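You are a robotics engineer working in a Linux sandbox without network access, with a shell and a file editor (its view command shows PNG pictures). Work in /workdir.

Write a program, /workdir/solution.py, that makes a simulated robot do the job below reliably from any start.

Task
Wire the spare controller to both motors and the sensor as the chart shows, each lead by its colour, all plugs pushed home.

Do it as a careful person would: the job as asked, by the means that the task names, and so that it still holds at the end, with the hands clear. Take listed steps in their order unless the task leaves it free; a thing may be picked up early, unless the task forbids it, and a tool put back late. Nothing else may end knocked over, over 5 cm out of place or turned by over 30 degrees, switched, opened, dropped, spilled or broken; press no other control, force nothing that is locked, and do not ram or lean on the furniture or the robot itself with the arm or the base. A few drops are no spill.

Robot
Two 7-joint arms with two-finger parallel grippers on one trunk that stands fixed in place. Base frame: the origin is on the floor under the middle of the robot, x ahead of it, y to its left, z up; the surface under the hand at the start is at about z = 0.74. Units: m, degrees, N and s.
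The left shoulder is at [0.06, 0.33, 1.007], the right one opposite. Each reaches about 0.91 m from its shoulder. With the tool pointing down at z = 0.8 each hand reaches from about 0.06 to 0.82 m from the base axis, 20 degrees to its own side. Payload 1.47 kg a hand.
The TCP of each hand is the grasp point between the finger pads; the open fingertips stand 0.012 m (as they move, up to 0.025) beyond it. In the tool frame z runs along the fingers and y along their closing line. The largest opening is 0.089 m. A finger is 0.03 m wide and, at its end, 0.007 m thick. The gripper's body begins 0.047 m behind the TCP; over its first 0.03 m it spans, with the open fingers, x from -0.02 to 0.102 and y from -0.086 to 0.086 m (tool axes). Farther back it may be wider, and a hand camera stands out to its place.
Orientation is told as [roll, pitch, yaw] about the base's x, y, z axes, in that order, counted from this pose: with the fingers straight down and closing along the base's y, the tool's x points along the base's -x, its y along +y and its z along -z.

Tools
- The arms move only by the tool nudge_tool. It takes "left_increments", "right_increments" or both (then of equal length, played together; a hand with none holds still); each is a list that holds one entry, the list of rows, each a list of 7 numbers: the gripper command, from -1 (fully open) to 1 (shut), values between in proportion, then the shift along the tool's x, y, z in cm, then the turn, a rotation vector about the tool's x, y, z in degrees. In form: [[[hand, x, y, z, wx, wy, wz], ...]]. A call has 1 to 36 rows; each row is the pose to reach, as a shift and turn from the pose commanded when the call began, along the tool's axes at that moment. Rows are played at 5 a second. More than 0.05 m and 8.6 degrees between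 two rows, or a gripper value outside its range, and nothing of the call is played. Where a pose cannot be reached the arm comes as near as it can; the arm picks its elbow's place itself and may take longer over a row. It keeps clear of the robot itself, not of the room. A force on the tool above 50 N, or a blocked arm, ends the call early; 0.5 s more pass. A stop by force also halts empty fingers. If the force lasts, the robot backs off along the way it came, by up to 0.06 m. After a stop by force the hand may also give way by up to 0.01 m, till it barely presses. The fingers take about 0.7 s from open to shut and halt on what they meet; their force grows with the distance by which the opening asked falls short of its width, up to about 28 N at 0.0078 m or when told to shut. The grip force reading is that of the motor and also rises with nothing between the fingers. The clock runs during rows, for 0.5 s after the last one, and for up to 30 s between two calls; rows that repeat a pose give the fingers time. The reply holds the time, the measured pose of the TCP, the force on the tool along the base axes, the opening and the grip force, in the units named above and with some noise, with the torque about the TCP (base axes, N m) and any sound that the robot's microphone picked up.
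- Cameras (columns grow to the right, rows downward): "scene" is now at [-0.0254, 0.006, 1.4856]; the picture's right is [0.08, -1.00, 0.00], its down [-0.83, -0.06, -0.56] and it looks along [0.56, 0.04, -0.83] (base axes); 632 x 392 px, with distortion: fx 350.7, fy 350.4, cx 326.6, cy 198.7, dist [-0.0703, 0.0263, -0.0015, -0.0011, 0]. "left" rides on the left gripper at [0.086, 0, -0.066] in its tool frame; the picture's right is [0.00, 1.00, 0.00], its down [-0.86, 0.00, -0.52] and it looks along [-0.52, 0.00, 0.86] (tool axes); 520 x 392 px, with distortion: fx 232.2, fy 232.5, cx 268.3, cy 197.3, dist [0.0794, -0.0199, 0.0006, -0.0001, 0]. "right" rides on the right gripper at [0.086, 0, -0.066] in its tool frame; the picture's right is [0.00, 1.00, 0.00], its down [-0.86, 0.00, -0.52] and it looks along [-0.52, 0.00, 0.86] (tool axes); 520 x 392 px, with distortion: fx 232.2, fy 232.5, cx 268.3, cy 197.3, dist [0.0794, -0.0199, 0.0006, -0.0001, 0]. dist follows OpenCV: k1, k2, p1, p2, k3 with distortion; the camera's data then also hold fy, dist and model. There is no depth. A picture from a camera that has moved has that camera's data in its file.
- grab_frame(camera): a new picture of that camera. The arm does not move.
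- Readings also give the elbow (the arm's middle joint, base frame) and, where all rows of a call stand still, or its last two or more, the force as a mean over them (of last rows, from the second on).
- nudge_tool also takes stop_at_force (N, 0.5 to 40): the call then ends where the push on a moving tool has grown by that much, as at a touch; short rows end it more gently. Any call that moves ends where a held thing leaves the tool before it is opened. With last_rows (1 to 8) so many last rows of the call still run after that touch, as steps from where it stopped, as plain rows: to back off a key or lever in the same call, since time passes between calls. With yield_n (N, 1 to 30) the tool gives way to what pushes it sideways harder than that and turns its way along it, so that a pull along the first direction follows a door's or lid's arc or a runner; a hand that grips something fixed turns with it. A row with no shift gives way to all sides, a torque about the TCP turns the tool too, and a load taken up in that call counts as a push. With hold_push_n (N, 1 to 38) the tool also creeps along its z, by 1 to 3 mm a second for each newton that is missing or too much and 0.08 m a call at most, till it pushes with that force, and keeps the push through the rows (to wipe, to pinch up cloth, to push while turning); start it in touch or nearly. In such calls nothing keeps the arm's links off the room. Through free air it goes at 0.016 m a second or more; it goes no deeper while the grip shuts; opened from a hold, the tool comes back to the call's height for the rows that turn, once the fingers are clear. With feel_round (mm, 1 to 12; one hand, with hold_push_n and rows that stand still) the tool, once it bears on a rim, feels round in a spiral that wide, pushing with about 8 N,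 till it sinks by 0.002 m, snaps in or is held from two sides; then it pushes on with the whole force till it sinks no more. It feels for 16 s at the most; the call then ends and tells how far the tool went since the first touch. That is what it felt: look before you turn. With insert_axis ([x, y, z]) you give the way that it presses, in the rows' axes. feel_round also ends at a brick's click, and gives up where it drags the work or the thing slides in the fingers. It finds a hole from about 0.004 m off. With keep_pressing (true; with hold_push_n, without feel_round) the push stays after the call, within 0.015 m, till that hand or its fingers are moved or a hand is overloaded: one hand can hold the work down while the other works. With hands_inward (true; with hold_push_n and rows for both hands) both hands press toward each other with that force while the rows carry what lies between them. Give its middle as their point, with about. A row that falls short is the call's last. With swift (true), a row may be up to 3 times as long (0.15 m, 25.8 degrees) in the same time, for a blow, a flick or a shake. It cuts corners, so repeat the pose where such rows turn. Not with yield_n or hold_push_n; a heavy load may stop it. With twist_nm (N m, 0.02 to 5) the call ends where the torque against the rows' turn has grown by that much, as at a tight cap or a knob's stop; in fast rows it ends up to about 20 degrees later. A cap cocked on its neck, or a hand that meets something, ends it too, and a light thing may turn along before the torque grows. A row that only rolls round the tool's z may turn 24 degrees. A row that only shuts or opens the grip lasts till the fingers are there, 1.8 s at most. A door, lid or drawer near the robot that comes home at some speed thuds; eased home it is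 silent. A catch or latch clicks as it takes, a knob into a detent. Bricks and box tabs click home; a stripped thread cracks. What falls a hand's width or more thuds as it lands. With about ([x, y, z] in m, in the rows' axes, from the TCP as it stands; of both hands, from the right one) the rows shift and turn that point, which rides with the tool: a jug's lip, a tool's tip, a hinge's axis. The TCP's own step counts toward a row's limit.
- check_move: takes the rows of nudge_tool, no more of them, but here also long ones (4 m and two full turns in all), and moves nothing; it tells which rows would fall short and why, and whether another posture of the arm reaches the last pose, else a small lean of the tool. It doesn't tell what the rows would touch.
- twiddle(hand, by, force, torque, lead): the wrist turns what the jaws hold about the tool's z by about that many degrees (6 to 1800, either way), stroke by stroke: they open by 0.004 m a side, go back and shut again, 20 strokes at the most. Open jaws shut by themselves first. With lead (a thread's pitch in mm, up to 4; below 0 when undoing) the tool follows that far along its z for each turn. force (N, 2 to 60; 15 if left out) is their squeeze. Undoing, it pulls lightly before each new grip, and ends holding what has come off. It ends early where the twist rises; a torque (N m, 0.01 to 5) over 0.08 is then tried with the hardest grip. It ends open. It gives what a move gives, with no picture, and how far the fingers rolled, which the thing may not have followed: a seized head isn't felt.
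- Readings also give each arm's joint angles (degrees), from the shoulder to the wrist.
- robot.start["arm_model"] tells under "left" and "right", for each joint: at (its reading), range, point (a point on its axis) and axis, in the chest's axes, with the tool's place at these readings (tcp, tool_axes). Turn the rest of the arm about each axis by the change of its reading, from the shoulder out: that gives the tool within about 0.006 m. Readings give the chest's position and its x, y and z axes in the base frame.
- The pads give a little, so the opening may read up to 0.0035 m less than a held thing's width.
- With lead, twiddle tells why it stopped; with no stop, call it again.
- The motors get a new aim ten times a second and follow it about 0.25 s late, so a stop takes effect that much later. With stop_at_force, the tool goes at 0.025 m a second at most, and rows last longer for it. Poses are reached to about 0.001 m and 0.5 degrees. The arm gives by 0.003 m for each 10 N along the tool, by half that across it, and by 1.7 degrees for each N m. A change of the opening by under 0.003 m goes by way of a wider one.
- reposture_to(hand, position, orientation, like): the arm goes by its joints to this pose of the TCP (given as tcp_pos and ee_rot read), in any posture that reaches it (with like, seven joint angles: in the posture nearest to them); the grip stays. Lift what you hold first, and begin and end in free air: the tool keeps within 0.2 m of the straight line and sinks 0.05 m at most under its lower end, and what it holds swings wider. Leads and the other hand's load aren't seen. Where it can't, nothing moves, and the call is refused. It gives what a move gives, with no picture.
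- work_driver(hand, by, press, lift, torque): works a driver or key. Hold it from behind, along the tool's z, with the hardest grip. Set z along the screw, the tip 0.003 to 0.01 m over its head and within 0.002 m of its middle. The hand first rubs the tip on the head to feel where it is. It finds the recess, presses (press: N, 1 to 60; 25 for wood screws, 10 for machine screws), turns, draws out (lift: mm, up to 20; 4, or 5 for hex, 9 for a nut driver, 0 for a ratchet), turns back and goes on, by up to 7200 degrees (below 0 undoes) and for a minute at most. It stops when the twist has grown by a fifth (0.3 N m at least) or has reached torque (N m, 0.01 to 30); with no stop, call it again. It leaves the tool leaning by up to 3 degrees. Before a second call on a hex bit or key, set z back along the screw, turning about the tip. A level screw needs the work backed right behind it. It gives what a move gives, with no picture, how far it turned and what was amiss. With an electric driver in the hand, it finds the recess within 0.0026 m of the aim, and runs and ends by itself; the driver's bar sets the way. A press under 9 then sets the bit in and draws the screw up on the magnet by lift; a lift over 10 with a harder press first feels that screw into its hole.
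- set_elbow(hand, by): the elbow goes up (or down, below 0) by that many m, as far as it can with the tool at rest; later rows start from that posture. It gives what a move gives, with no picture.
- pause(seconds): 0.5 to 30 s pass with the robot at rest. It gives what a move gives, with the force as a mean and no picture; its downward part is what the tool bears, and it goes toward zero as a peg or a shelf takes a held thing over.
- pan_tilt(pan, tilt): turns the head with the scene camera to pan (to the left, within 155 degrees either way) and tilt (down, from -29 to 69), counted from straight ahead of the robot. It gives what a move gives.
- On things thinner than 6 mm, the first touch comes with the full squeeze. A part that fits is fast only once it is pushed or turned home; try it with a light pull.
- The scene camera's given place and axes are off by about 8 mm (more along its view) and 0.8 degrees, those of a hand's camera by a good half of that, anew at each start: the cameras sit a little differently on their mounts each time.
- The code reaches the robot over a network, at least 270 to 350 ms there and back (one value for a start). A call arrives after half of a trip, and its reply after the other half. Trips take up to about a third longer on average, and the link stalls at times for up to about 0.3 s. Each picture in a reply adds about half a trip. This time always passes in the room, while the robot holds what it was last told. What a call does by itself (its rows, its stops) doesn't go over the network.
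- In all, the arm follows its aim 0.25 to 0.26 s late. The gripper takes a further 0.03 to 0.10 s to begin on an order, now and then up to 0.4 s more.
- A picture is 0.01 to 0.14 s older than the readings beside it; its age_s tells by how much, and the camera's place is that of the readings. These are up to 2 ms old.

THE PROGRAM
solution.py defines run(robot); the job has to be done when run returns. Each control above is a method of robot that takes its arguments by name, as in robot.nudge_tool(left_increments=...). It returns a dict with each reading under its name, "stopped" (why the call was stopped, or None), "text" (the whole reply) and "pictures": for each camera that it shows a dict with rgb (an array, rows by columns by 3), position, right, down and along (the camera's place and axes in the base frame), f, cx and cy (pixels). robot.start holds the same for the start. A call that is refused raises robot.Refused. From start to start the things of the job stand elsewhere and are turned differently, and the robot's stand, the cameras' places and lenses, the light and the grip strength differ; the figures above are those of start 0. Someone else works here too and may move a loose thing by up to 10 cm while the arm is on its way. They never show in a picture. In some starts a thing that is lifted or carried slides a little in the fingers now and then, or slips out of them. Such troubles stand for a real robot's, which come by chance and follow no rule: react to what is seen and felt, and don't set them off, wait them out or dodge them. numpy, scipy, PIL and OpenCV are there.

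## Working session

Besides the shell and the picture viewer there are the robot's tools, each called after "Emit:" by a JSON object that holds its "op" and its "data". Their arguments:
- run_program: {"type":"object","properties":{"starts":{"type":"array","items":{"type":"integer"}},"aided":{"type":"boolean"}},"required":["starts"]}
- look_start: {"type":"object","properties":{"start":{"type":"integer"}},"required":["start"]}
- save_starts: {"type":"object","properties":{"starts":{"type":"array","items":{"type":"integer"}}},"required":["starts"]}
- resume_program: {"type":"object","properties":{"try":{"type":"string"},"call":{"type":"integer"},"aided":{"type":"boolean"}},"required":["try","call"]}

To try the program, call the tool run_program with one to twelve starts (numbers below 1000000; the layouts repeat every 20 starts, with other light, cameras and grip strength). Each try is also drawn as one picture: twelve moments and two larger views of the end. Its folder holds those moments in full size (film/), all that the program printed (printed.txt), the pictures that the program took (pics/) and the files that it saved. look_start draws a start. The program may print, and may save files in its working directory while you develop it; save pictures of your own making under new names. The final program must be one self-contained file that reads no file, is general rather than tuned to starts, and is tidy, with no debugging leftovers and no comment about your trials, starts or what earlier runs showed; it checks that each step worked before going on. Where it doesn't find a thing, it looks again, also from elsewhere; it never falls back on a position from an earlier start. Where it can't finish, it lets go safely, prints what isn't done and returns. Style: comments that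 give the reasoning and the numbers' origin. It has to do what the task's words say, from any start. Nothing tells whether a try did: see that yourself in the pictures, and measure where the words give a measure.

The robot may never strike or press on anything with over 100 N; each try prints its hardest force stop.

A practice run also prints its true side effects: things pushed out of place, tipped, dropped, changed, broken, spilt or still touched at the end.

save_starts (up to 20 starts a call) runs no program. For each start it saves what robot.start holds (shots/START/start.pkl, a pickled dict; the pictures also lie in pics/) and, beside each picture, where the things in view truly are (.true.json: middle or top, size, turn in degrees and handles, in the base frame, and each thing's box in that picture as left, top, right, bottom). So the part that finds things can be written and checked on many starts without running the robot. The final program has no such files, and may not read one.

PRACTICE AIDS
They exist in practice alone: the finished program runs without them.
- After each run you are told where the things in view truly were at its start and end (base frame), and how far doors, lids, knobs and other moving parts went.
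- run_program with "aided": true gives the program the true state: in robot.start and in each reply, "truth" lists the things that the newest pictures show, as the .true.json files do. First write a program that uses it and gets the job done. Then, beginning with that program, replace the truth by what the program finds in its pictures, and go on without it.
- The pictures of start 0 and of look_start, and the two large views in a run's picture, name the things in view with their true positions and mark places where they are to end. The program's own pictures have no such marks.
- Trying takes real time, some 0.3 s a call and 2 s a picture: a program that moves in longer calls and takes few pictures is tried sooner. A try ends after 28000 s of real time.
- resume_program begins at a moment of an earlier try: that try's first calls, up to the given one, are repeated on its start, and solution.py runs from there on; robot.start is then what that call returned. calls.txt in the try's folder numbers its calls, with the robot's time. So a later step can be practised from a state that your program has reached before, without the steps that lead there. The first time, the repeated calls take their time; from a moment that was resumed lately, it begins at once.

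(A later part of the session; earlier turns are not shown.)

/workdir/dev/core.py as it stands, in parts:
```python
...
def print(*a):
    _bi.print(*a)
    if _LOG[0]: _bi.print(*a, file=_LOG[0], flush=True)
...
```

```bash
cd /workdir && cmp final_v2.py solution.py && echo same && wc -l solution.py && ls
```

```text
same
1478 solution.py
dev
final_v1.py
final_v2.py
pics
runs
shots
solution.py
src
src_v1
start0
```

Emit:
{"op": "run_program", "data": {"starts": [12000,13002,14004,15005,16006,17010,18013,19015,20016,21018], "aided": false}}

```text
start 12000: the program ran to its end; ended at 448 s after 231 calls; force stops 0; side effects: none; picture: runs/029_start12000/film.png
truly, at the start (base frame, m): yellow lead middle [0.378, -0.189, 0.743]; yellow plug middle [0.456, -0.118, 0.746], turned -82.0 degrees; yellow plug middle [0.472, -0.237, 0.746], turned -82.0 degrees; red lead middle [0.399, 0.129, 0.743]; red plug middle [0.455, 0.217, 0.746], turned -67.0 degrees; red plug middle [0.502, 0.107, 0.746], turned -67.0 degrees; blue lead middle [0.381, 0.0, 0.743]; blue plug middle [0.463, 0.066, 0.746], turned -86.0 degrees; blue plug middle [0.472, -0.053, 0.746], turned -86.0 degrees; blue thumb nut middle [0.567, 0.435, 0.747], turned -90.0 degrees; counterweight disc middle [0.652, 0.431, 0.744], turned -90.0 degrees; ballast block middle [0.562, 0.5, 0.755], turned -93.0 degrees
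truly, at the end (base frame, m): yellow lead middle [0.468, 0.099, 0.769]; yellow plug middle [0.548, 0.185, 0.779], turned -90.0 degrees; yellow plug middle [0.548, 0.011, 0.778], turned -90.0 degrees; red lead middle [0.474, -0.011, 0.768]; red plug middle [0.548, 0.087, 0.778], turned -90.0 degrees; red plug middle [0.548, -0.11, 0.778], turned -90.0 degrees; blue lead middle [0.467, -0.108, 0.768]; blue plug middle [0.548, -0.027, 0.778], turned -90.0 degrees; blue plug middle [0.548, -0.19, 0.778], turned -90.0 degrees; ballast block middle [0.562, 0.5, 0.755], turned -93.0 degrees; blue thumb nut middle [0.567, 0.435, 0.747], turned -90.0 degrees; ballast block middle [0.562, 0.565, 0.755], turned -86.0 degrees; counterweight disc middle [0.652, 0.431, 0.744], turned -90.0 degrees; counterweight disc middle [0.652, 0.503, 0.744], turned -90.0 degrees; counterweight disc middle [0.652, 0.575, 0.744], turned -90.0 degrees; contest ball middle [0.747, 0.475, 0.77], turned 90.0 degrees
All six plugs are home.

start 13002: the program ran to its end; ended at 478 s after 244 calls; force stops 0; side effects: none; picture: runs/029_start13002/film.png
truly, at the start (base frame, m): yellow lead middle [0.367, -0.159, 0.743]; yellow plug middle [0.453, -0.1, 0.746], turned -90.0 degrees; yellow plug middle [0.453, -0.22, 0.746], turned -90.0 degrees; red lead middle [0.412, 0.19, 0.743]; red plug middle [0.508, 0.232, 0.746], turned -101.0 degrees; red plug middle [0.485, 0.114, 0.746], turned -101.0 degrees; blue lead middle [0.388, 0.022, 0.743]; blue plug middle [0.486, 0.061, 0.746], turned -103.0 degrees; blue plug middle [0.459, -0.056, 0.746], turned -103.0 degrees
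truly, at the end (base frame, m): yellow lead middle [0.468, 0.099, 0.768]; yellow plug middle [0.548, 0.185, 0.778], turned -90.0 degrees; yellow plug middle [0.548, 0.011, 0.778], turned -90.0 degrees; red lead middle [0.473, -0.01, 0.767]; red plug middle [0.548, 0.087, 0.779], turned -90.0 degrees; red plug middle [0.548, -0.11, 0.778], turned -91.0 degrees; blue lead middle [0.467, -0.108, 0.768]; blue plug middle [0.548, -0.027, 0.779], turned -90.0 degrees; blue plug middle [0.548, -0.19, 0.778], turned -90.0 degrees; ballast block middle [0.562, 0.5, 0.755], turned -93.0 degrees; blue thumb nut middle [0.567, 0.435, 0.747], turned -90.0 degrees; ballast block middle [0.562, 0.565, 0.755], turned -86.0 degrees; counterweight disc middle [0.652, 0.431, 0.744], turned -90.0 degrees; counterweight disc middle [0.652, 0.503, 0.744], turned -90.0 degrees; counterweight disc middle [0.652, 0.575, 0.744], turned -90.0 degrees; contest ball middle [0.747, 0.475, 0.77], turned 90.0 degrees
All six plugs are home.

start 14004: the program ran to its end; ended at 567 s after 292 calls; force stops 0; side effects: none; picture: runs/029_start14004/film.png
truly, at the start (base frame, m): yellow lead middle [0.334, -0.125, 0.743]; yellow plug middle [0.43, -0.081, 0.746], turned -100.0 degrees; yellow plug middle [0.409, -0.199, 0.746], turned -100.0 degrees; red lead middle [0.361, 0.093, 0.744]; red plug middle [0.417, 0.179, 0.746], turned -70.0 degrees; red plug middle [0.465, 0.074, 0.746], turned -66.0 degrees; blue lead middle [0.374, 0.069, 0.743]; blue plug middle [0.459, 0.13, 0.746], turned -89.0 degrees; blue plug middle [0.462, 0.01, 0.746], turned -88.0 degrees; wiring chart middle [0.757, -0.008, 0.873], turned -88.0 degrees
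truly, at the end (base frame, m): yellow lead middle [0.419, 0.148, 0.767]; yellow plug middle [0.498, 0.235, 0.778], turned -90.0 degrees; yellow plug middle [0.498, 0.061, 0.778], turned -90.0 degrees; red lead middle [0.424, 0.039, 0.767]; red plug middle [0.498, 0.137, 0.778], turned -90.0 degrees; red plug middle [0.498, -0.06, 0.778], turned -90.0 degrees; blue lead middle [0.417, -0.059, 0.769]; blue plug middle [0.498, 0.023, 0.778], turned -90.0 degrees; blue plug middle [0.498, -0.14, 0.779], turned -90.0 degrees; blue thumb nut middle [0.517, 0.485, 0.747], turned -90.0 degrees; ballast block middle [0.512, 0.55, 0.755], turned -93.0 degrees; ballast block middle [0.512, 0.615, 0.755], turned -86.0 degrees; counterweight disc middle [0.602, 0.481, 0.744], turned -90.0 degrees; counterweight disc middle [0.602, 0.553, 0.744], turned -90.0 degrees; contest ball middle [0.697, 0.525, 0.77], turned 90.0 degrees; counterweight disc middle [0.602, 0.625, 0.744], turned -90.0 degrees
All six plugs are home.

start 15005: the program ran to its end; ended at 450 s after 232 calls; force stops 0; side effects: none; picture: runs/029_start15005/film.png
truly, at the start (base frame, m): yellow lead middle [0.408, -0.221, 0.743]; yellow plug middle [0.452, -0.126, 0.746], turned -59.0 degrees; yellow plug middle [0.513, -0.229, 0.746], turned -59.0 degrees; red lead middle [0.343, 0.134, 0.743]; red plug middle [0.425, 0.2, 0.746], turned -86.0 degrees; red plug middle [0.433, 0.08, 0.746], turned -86.0 degrees; blue lead middle [0.325, 0.094, 0.744]; blue plug middle [0.426, 0.125, 0.746], turned -108.0 degrees; blue plug middle [0.389, 0.01, 0.746], turned -108.0 degrees; wiring chart middle [0.783, 0.034, 0.873], turned -76.0 degrees
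truly, at the end (base frame, m): yellow lead middle [0.419, 0.148, 0.767]; yellow plug middle [0.498, 0.235, 0.778], turned -90.0 degrees; yellow plug middle [0.498, 0.061, 0.778], turned -90.0 degrees; red lead middle [0.424, 0.039, 0.766]; red plug middle [0.498, 0.137, 0.778], turned -90.0 degrees; red plug middle [0.498, -0.06, 0.778], turned -90.0 degrees; blue lead middle [0.417, -0.058, 0.767]; blue plug middle [0.498, 0.023, 0.778], turned -90.0 degrees; blue plug middle [0.498, -0.14, 0.778], turned -90.0 degrees; blue thumb nut middle [0.517, 0.485, 0.747], turned -90.0 degrees; ballast block middle [0.512, 0.55, 0.755], turned -93.0 degrees; ballast block middle [0.512, 0.615, 0.755], turned -86.0 degrees; counterweight disc middle [0.602, 0.481, 0.744], turned -90.0 degrees; counterweight disc middle [0.602, 0.553, 0.744], turned -90.0 degrees; contest ball middle [0.697, 0.525, 0.77], turned 90.0 degrees; counterweight disc middle [0.602, 0.625, 0.744], turned -90.0 degrees
All six plugs are home.

start 16006: the program ran to its end; ended at 451 s after 232 calls; force stops 0; side effects: none; picture: runs/029_start16006/film.png
truly, at the start (base frame, m): yellow lead middle [0.344, -0.189, 0.743]; yellow plug middle [0.447, -0.169, 0.746], turned -114.0 degrees; yellow plug middle [0.398, -0.279, 0.746], turned -114.0 degrees; red lead middle [0.355, 0.082, 0.743]; red plug middle [0.407, 0.174, 0.746], turned -64.0 degrees; red plug middle [0.46, 0.066, 0.746], turned -64.0 degrees; blue lead middle [0.329, -0.056, 0.743]; blue plug middle [0.424, -0.01, 0.746], turned -99.0 degrees; blue plug middle [0.405, -0.129, 0.746], turned -99.0 degrees; wiring chart middle [0.751, -0.157, 0.873], turned -104.0 degrees
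truly, at the end (base frame, m): yellow lead middle [0.418, 0.048, 0.77]; yellow plug middle [0.498, 0.135, 0.778], turned -90.0 degrees; yellow plug middle [0.498, -0.039, 0.779], turned -90.0 degrees; red lead middle [0.423, -0.061, 0.77]; red plug middle [0.498, 0.037, 0.778], turned -90.0 degrees; red plug middle [0.498, -0.16, 0.778], turned -90.0 degrees; blue lead middle [0.417, -0.159, 0.766]; blue plug middle [0.498, -0.077, 0.778], turned -90.0 degrees; blue plug middle [0.498, -0.24, 0.778], turned -90.0 degrees; ballast block middle [0.512, 0.45, 0.755], turned -93.0 degrees; ballast block middle [0.512, 0.515, 0.755], turned -86.0 degrees; blue thumb nut middle [0.517, 0.385, 0.747], turned -90.0 degrees; counterweight disc middle [0.602, 0.453, 0.744], turned -90.0 degrees; counterweight disc middle [0.602, 0.381, 0.744], turned -90.0 degrees; counterweight disc middle [0.602, 0.525, 0.744], turned -90.0 degrees; contest ball middle [0.697, 0.425, 0.77], turned 90.0 degrees
All six plugs are home.

start 17010: the program ran to its end; ended at 503 s after 257 calls; force stops 0; side effects: none; picture: runs/029_start17010/film.png
truly, at the start (base frame, m): yellow lead middle [0.277, -0.169, 0.743]; yellow plug middle [0.364, -0.11, 0.746], turned -90.0 degrees; yellow plug middle [0.364, -0.23, 0.746], turned -90.0 degrees; red lead middle [0.281, 0.19, 0.743]; red plug middle [0.385, 0.204, 0.746], turned -117.0 degrees; red plug middle [0.331, 0.097, 0.746], turned -117.0 degrees; blue lead middle [0.298, -0.02, 0.743]; blue plug middle [0.379, 0.046, 0.746], turned -85.0 degrees; blue plug middle [0.389, -0.073, 0.746], turned -85.0 degrees; blue thumb nut middle [0.467, 0.435, 0.747], turned -90.0 degrees; wiring chart middle [0.727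, -0.047, 0.873], turned -79.0 degrees; counterweight disc middle [0.552, 0.431, 0.744], turned -90.0 degrees
truly, at the end (base frame, m): yellow lead middle [0.368, 0.098, 0.769]; yellow plug middle [0.448, 0.185, 0.778], turned -90.0 degrees; yellow plug middle [0.448, 0.011, 0.778], turned -90.0 degrees; red lead middle [0.373, -0.012, 0.768]; red plug middle [0.448, 0.087, 0.778], turned -90.0 degrees; red plug middle [0.448, -0.11, 0.778], turned -90.0 degrees; blue lead middle [0.367, -0.108, 0.769]; blue plug middle [0.448, -0.027, 0.778], turned -90.0 degrees; blue plug middle [0.448, -0.19, 0.778], turned -90.0 degrees; ballast block middle [0.462, 0.5, 0.755], turned -93.0 degrees; blue thumb nut middle [0.467, 0.435, 0.747], turned -90.0 degrees; ballast block middle [0.462, 0.565, 0.755], turned -86.0 degrees; counterweight disc middle [0.552, 0.431, 0.744], turned -90.0 degrees; counterweight disc middle [0.552, 0.503, 0.744], turned -90.0 degrees; contest ball middle [0.647, 0.475, 0.77], turned 90.0 degrees; counterweight disc middle [0.552, 0.575, 0.744], turned -90.0 degrees
All six plugs are home.

start 18013: the program ran to its end; ended at 530 s after 263 calls; force stops 0; side effects: none; picture: runs/029_start18013/film.png
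truly, at the start (base frame, m): yellow lead middle [0.328, -0.113, 0.744]; yellow plug middle [0.425, -0.073, 0.747], turned -104.0 degrees; yellow plug middle [0.4, -0.19, 0.746], turned -102.0 degrees; red lead middle [0.387, -0.054, 0.744]; red plug middle [0.424, 0.043, 0.747], turned -57.0 degrees; red plug middle [0.494, -0.056, 0.746], turned -56.0 degrees; blue lead middle [0.392, 0.051, 0.743]; blue plug middle [0.481, 0.107, 0.746], turned -92.0 degrees; blue plug middle [0.477, -0.013, 0.746], turned -92.0 degrees
truly, at the end (base frame, m): yellow lead middle [0.468, 0.048, 0.769]; yellow plug middle [0.548, 0.135, 0.778], turned -90.0 degrees; yellow plug middle [0.548, -0.039, 0.778], turned -90.0 degrees; red lead middle [0.473, -0.061, 0.768]; red plug middle [0.548, 0.037, 0.778], turned -90.0 degrees; red plug middle [0.548, -0.16, 0.778], turned -90.0 degrees; blue lead middle [0.468, -0.158, 0.764]; blue plug middle [0.548, -0.077, 0.778], turned -90.0 degrees; blue plug middle [0.548, -0.24, 0.778], turned -90.0 degrees; ballast block middle [0.562, 0.45, 0.755], turned -93.0 degrees; ballast block middle [0.562, 0.515, 0.755], turned -86.0 degrees; blue thumb nut middle [0.567, 0.385, 0.747], turned -90.0 degrees; counterweight disc middle [0.652, 0.453, 0.744], turned -90.0 degrees; counterweight disc middle [0.652, 0.381, 0.744], turned -90.0 degrees; counterweight disc middle [0.652, 0.525, 0.744], turned -90.0 degrees; contest ball middle [0.747, 0.425, 0.77], turned 90.0 degrees
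All six plugs are home.

start 19015: the program ran to its end; ended at 455 s after 239 calls; force stops 0; side effects: none; picture: runs/029_start19015/film.png
truly, at the start (base frame, m): yellow lead middle [0.328, -0.159, 0.744]; yellow plug middle [0.376, -0.065, 0.747], turned -62.0 degrees; yellow plug middle [0.432, -0.171, 0.746], turned -62.0 degrees; red lead middle [0.38, 0.161, 0.743]; red plug middle [0.47, 0.215, 0.746], turned -94.0 degrees; red plug middle [0.462, 0.095, 0.746], turned -94.0 degrees; blue lead middle [0.346, -0.041, 0.743]; blue plug middle [0.44, 0.006, 0.746], turned -98.0 degrees; blue plug middle [0.423, -0.113, 0.746], turned -98.0 degrees; blue thumb nut middle [0.517, 0.385, 0.747], turned -90.0 degrees; wiring chart middle [0.778, 0.008, 0.873], turned -81.0 degrees; counterweight disc middle [0.602, 0.381, 0.744], turned -90.0 degrees; ballast block middle [0.512, 0.45, 0.755], turned -93.0 degrees
truly, at the end (base frame, m): yellow lead middle [0.418, 0.048, 0.769]; yellow plug middle [0.498, 0.135, 0.778], turned -90.0 degrees; yellow plug middle [0.498, -0.039, 0.778], turned -90.0 degrees; red lead middle [0.423, -0.061, 0.769]; red plug middle [0.498, 0.037, 0.778], turned -90.0 degrees; red plug middle [0.498, -0.16, 0.778], turned -90.0 degrees; blue lead middle [0.418, -0.159, 0.765]; blue plug middle [0.498, -0.077, 0.778], turned -90.0 degrees; blue plug middle [0.498, -0.24, 0.778], turned -90.0 degrees; ballast block middle [0.512, 0.45, 0.755], turned -93.0 degrees; ballast block middle [0.512, 0.515, 0.755], turned -86.0 degrees; blue thumb nut middle [0.517, 0.385, 0.747], turned -90.0 degrees; counterweight disc middle [0.602, 0.453, 0.744], turned -90.0 degrees; counterweight disc middle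 [0.602, 0.381, 0.744], turned -90.0 degrees; counterweight disc middle [0.602, 0.525, 0.744], turned -90.0 degrees; contest ball middle [0.697, 0.425, 0.77], turned 90.0 degrees
All six plugs are home.

start 20016: the program ran to its end; ended at 579 s after 287 calls; force stops 0; side effects: none; picture: runs/029_start20016/film.png
truly, at the start (base frame, m): yellow lead middle [0.282, -0.115, 0.743]; yellow plug middle [0.367, -0.052, 0.746], turned -88.0 degrees; yellow plug middle [0.371, -0.172, 0.746], turned -88.0 degrees; red lead middle [0.281, 0.127, 0.743]; red plug middle [0.375, 0.175, 0.746], turned -97.0 degrees; red plug middle [0.36, 0.056, 0.747], turned -97.0 degrees; blue lead middle [0.363, 0.097, 0.743]; blue plug middle [0.463, 0.13, 0.746], turned -106.0 degrees; blue plug middle [0.429, 0.015, 0.746], turned -106.0 degrees
truly, at the end (base frame, m): yellow lead middle [0.418, 0.148, 0.769]; yellow plug middle [0.498, 0.235, 0.778], turned -90.0 degrees; yellow plug middle [0.498, 0.061, 0.779], turned -90.0 degrees; red lead middle [0.423, 0.039, 0.768]; red plug middle [0.498, 0.137, 0.778], turned -90.0 degrees; red plug middle [0.498, -0.06, 0.778], turned -90.0 degrees; blue lead middle [0.417, -0.058, 0.768]; blue plug middle [0.498, 0.023, 0.779], turned -90.0 degrees; blue plug middle [0.498, -0.14, 0.778], turned -90.0 degrees; blue thumb nut middle [0.517, 0.485, 0.747], turned -90.0 degrees; ballast block middle [0.512, 0.55, 0.755], turned -93.0 degrees; ballast block middle [0.512, 0.615, 0.755], turned -86.0 degrees; counterweight disc middle [0.602, 0.481, 0.744], turned -90.0 degrees; counterweight disc middle [0.602, 0.553, 0.744], turned -90.0 degrees; contest ball middle [0.697, 0.525, 0.77], turned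 90.0 degrees; counterweight disc middle [0.602, 0.625, 0.744], turned -90.0 degrees
All six plugs are home.

start 21018: the program ran to its end; ended at 461 s after 241 calls; force stops 0; side effects: none; picture: runs/029_start21018/film.png
truly, at the start (base frame, m): yellow lead middle [0.321, -0.234, 0.743]; yellow plug middle [0.382, -0.148, 0.746], turned -70.0 degrees; yellow plug middle [0.423, -0.26, 0.746], turned -70.0 degrees; red lead middle [0.34, 0.16, 0.743]; red plug middle [0.435, 0.205, 0.746], turned -100.0 degrees; red plug middle [0.415, 0.086, 0.746], turned -100.0 degrees; blue lead middle [0.334, -0.063, 0.743]; blue plug middle [0.391, 0.025, 0.746], turned -68.0 degrees; blue plug middle [0.437, -0.087, 0.746], turned -68.0 degrees; blue thumb nut middle [0.517, 0.385, 0.747], turned -90.0 degrees; counterweight disc middle [0.602, 0.381, 0.744], turned -90.0 degrees; ballast block middle [0.512, 0.45, 0.755], turned -93.0 degrees; wiring chart middle [0.76, -0.073, 0.873], turned -94.0 degrees; counterweight disc middle [0.602, 0.453, 0.744], turned -90.0 degrees
truly, at the end (base frame, m): yellow lead middle [0.418, 0.048, 0.77]; yellow plug middle [0.498, 0.135, 0.778], turned -90.0 degrees; yellow plug middle [0.498, -0.039, 0.779], turned -90.0 degrees; red lead middle [0.423, -0.061, 0.769]; red plug middle [0.498, 0.037, 0.779], turned -90.0 degrees; red plug middle [0.498, -0.16, 0.778], turned -90.0 degrees; blue lead middle [0.417, -0.159, 0.769]; blue plug middle [0.498, -0.077, 0.778], turned -90.0 degrees; blue plug middle [0.498, -0.24, 0.779], turned -90.0 degrees; ballast block middle [0.512, 0.45, 0.755], turned -93.0 degrees; ballast block middle [0.512, 0.515, 0.755], turned -86.0 degrees; blue thumb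 nut middle [0.517, 0.385, 0.747], turned -90.0 degrees; counterweight disc middle [0.602, 0.453, 0.744], turned -90.0 degrees; counterweight disc middle [0.602, 0.381, 0.744], turned -90.0 degrees; counterweight disc middle [0.602, 0.525, 0.744], turned -90.0 degrees; contest ball middle [0.697, 0.425, 0.77], turned 90.0 degrees
All six plugs are home.
```

View /workdir/runs/029_start20016/film.png

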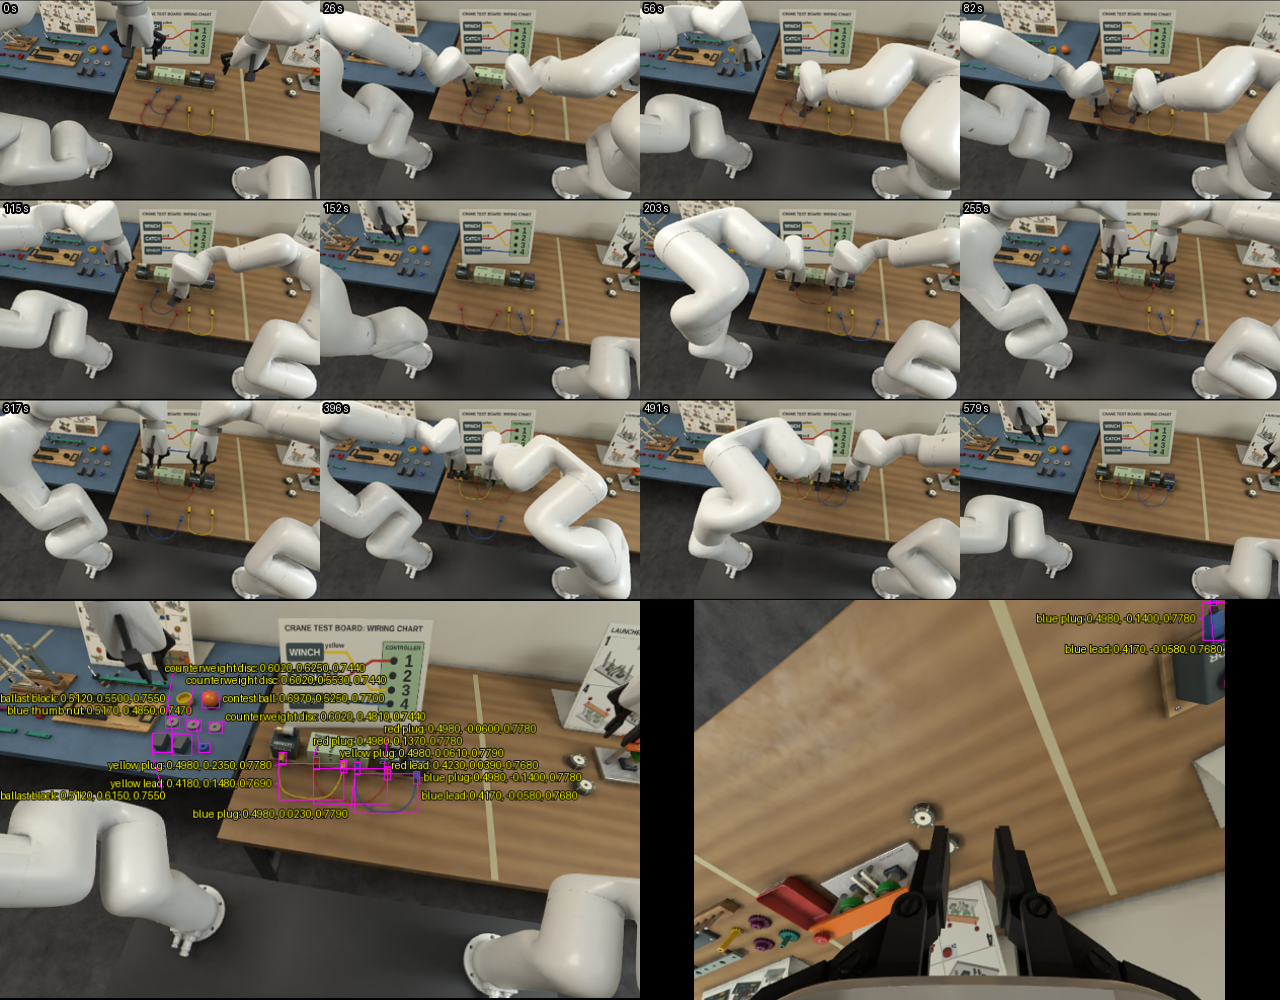

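```bash
cd /workdir && for d in runs/026_* runs/029_*; do echo "$d: $(tr '\n' '|' < $d/printed.txt)"; done; ls runs/029_start20016 runs/029_start20016/pics | head -40; cmp final_v2.py solution.py && echo same
```

```text
runs/026_start10017: All six plugs are home.|
runs/026_start11019: All six plugs are home.|
runs/026_start2001: All six plugs are home.|
runs/026_start3003: All six plugs are home.|
runs/026_start4007: All six plugs are home.|
runs/026_start5008: All six plugs are home.|
runs/026_start6009: Looking again: the left hand does not reach its place.|All six plugs are home.|
runs/026_start7011: All six plugs are home.|
runs/026_start8012: All six plugs are home.|
runs/026_start9014: All six plugs are home.|
runs/029_start12000: All six plugs are home.|
runs/029_start13002: All six plugs are home.|
runs/029_start14004: All six plugs are home.|
runs/029_start15005: All six plugs are home.|
runs/029_start16006: All six plugs are home.|
runs/029_start17010: All six plugs are home.|
runs/029_start18013: All six plugs are home.|
runs/029_start19015: All six plugs are home.|
runs/029_start20016: All six plugs are home.|
runs/029_start21018: All six plugs are home.|
runs/029_start20016:
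calls.txt
film
film.png
pics
printed.txt
solution.py

runs/029_start20016/pics:
000_left.json
000_left.png
000_right.json
000_right.png
000_scene.json
000_scene.png
005_scene.json
005_scene.png
008_left.json
008_left.png
009_right.json
009_right.png
011_left.json
011_left.png
012_right.json
012_right.png
015_left.json
015_left.png
016_right.json
016_right.png
018_left.json
018_left.png
019_right.json
019_right.png
022_left.json
022_left.png
023_right.json
023_right.png
025_left.json
025_left.png
026_right.json
same
```

```bash
cd /workdir && ls runs/029_start20016/film; ls runs/029_start20016/pics | grep scene.png | tail -3
python3 - <<'E'
from PIL import Image
import glob
f=sorted(glob.glob('/workdir/runs/029_start20016/pics/*_scene.png'))[-1]
im=Image.open(f); print(f, im.size)
im.crop((230,0,480,240)).resize((1000,960),Image.LANCZOS).save('/tmp/end_20016.png')
E
grep -nE "open\(|imwrite|\.save\(|truth|pickle|start [0-9]|trial" solution.py | head
```

```text
00_0s.png
01_26s.png
02_56s.png
03_82s.png
04_115s.png
05_152s.png
06_203s.png
07_255s.png
08_317s.png
09_396s.png
10_491s.png
11_579s.png
000_scene.png
005_scene.png
/workdir/runs/029_start20016/pics/005_scene.png (632, 392)
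```

View /tmp/end_20016.png

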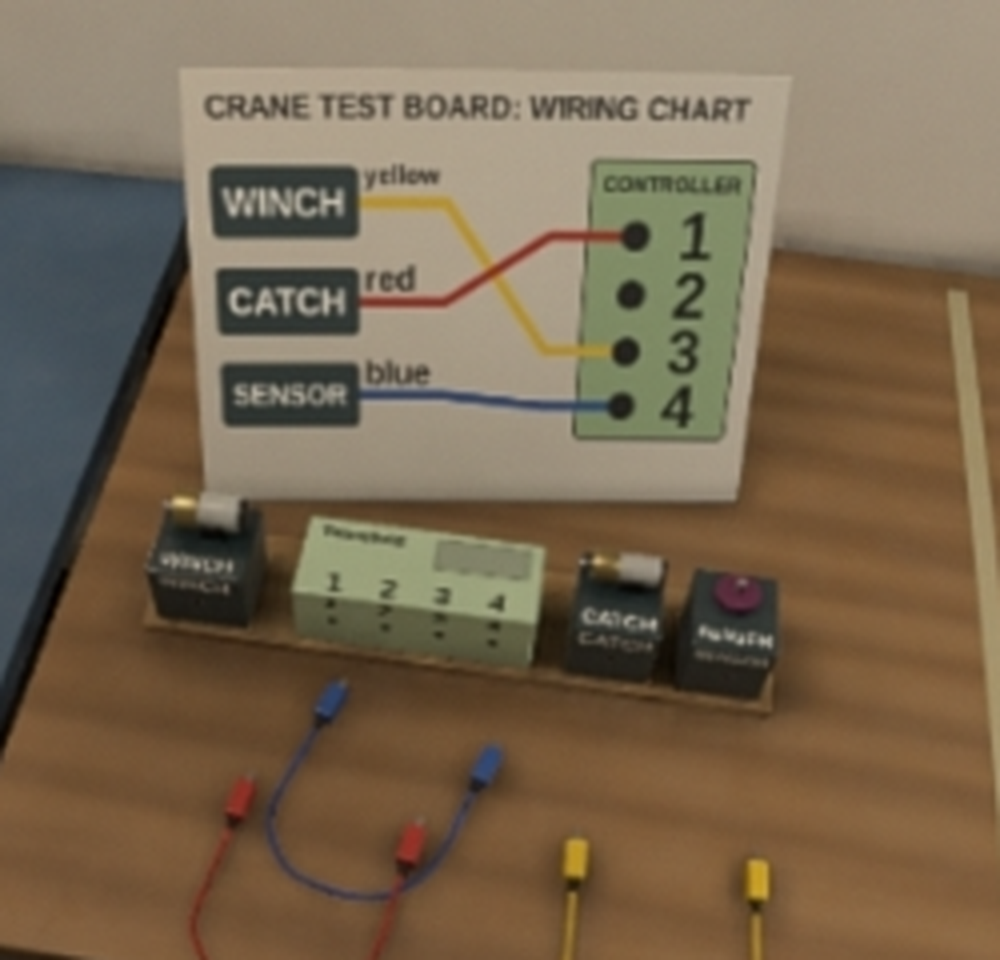

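```bash
cd /workdir && python3 - <<'E'
from PIL import Image
im=Image.open('/workdir/runs/029_start20016/film/11_579s.png'); print(im.size)
w,h=im.size
im.crop((int(w*.38),0,int(w*.74),int(h*.6))).resize((960,990),Image.LANCZOS).save('/tmp/end_20016b.png')
E
cmp final_v2.py solution.py && cmp solution.py runs/029_start20016/solution.py && echo "final in place"
```

```text
(640, 400)
final in place
```

View /tmp/end_20016b.png

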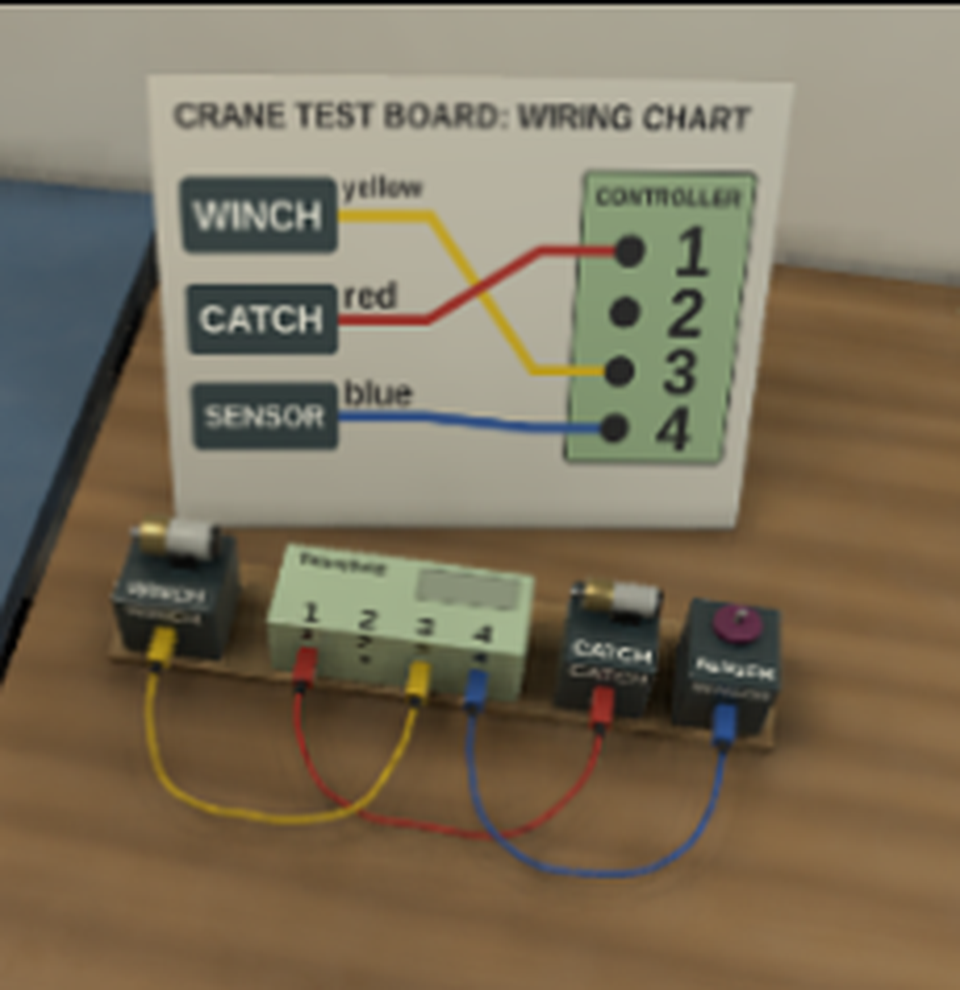

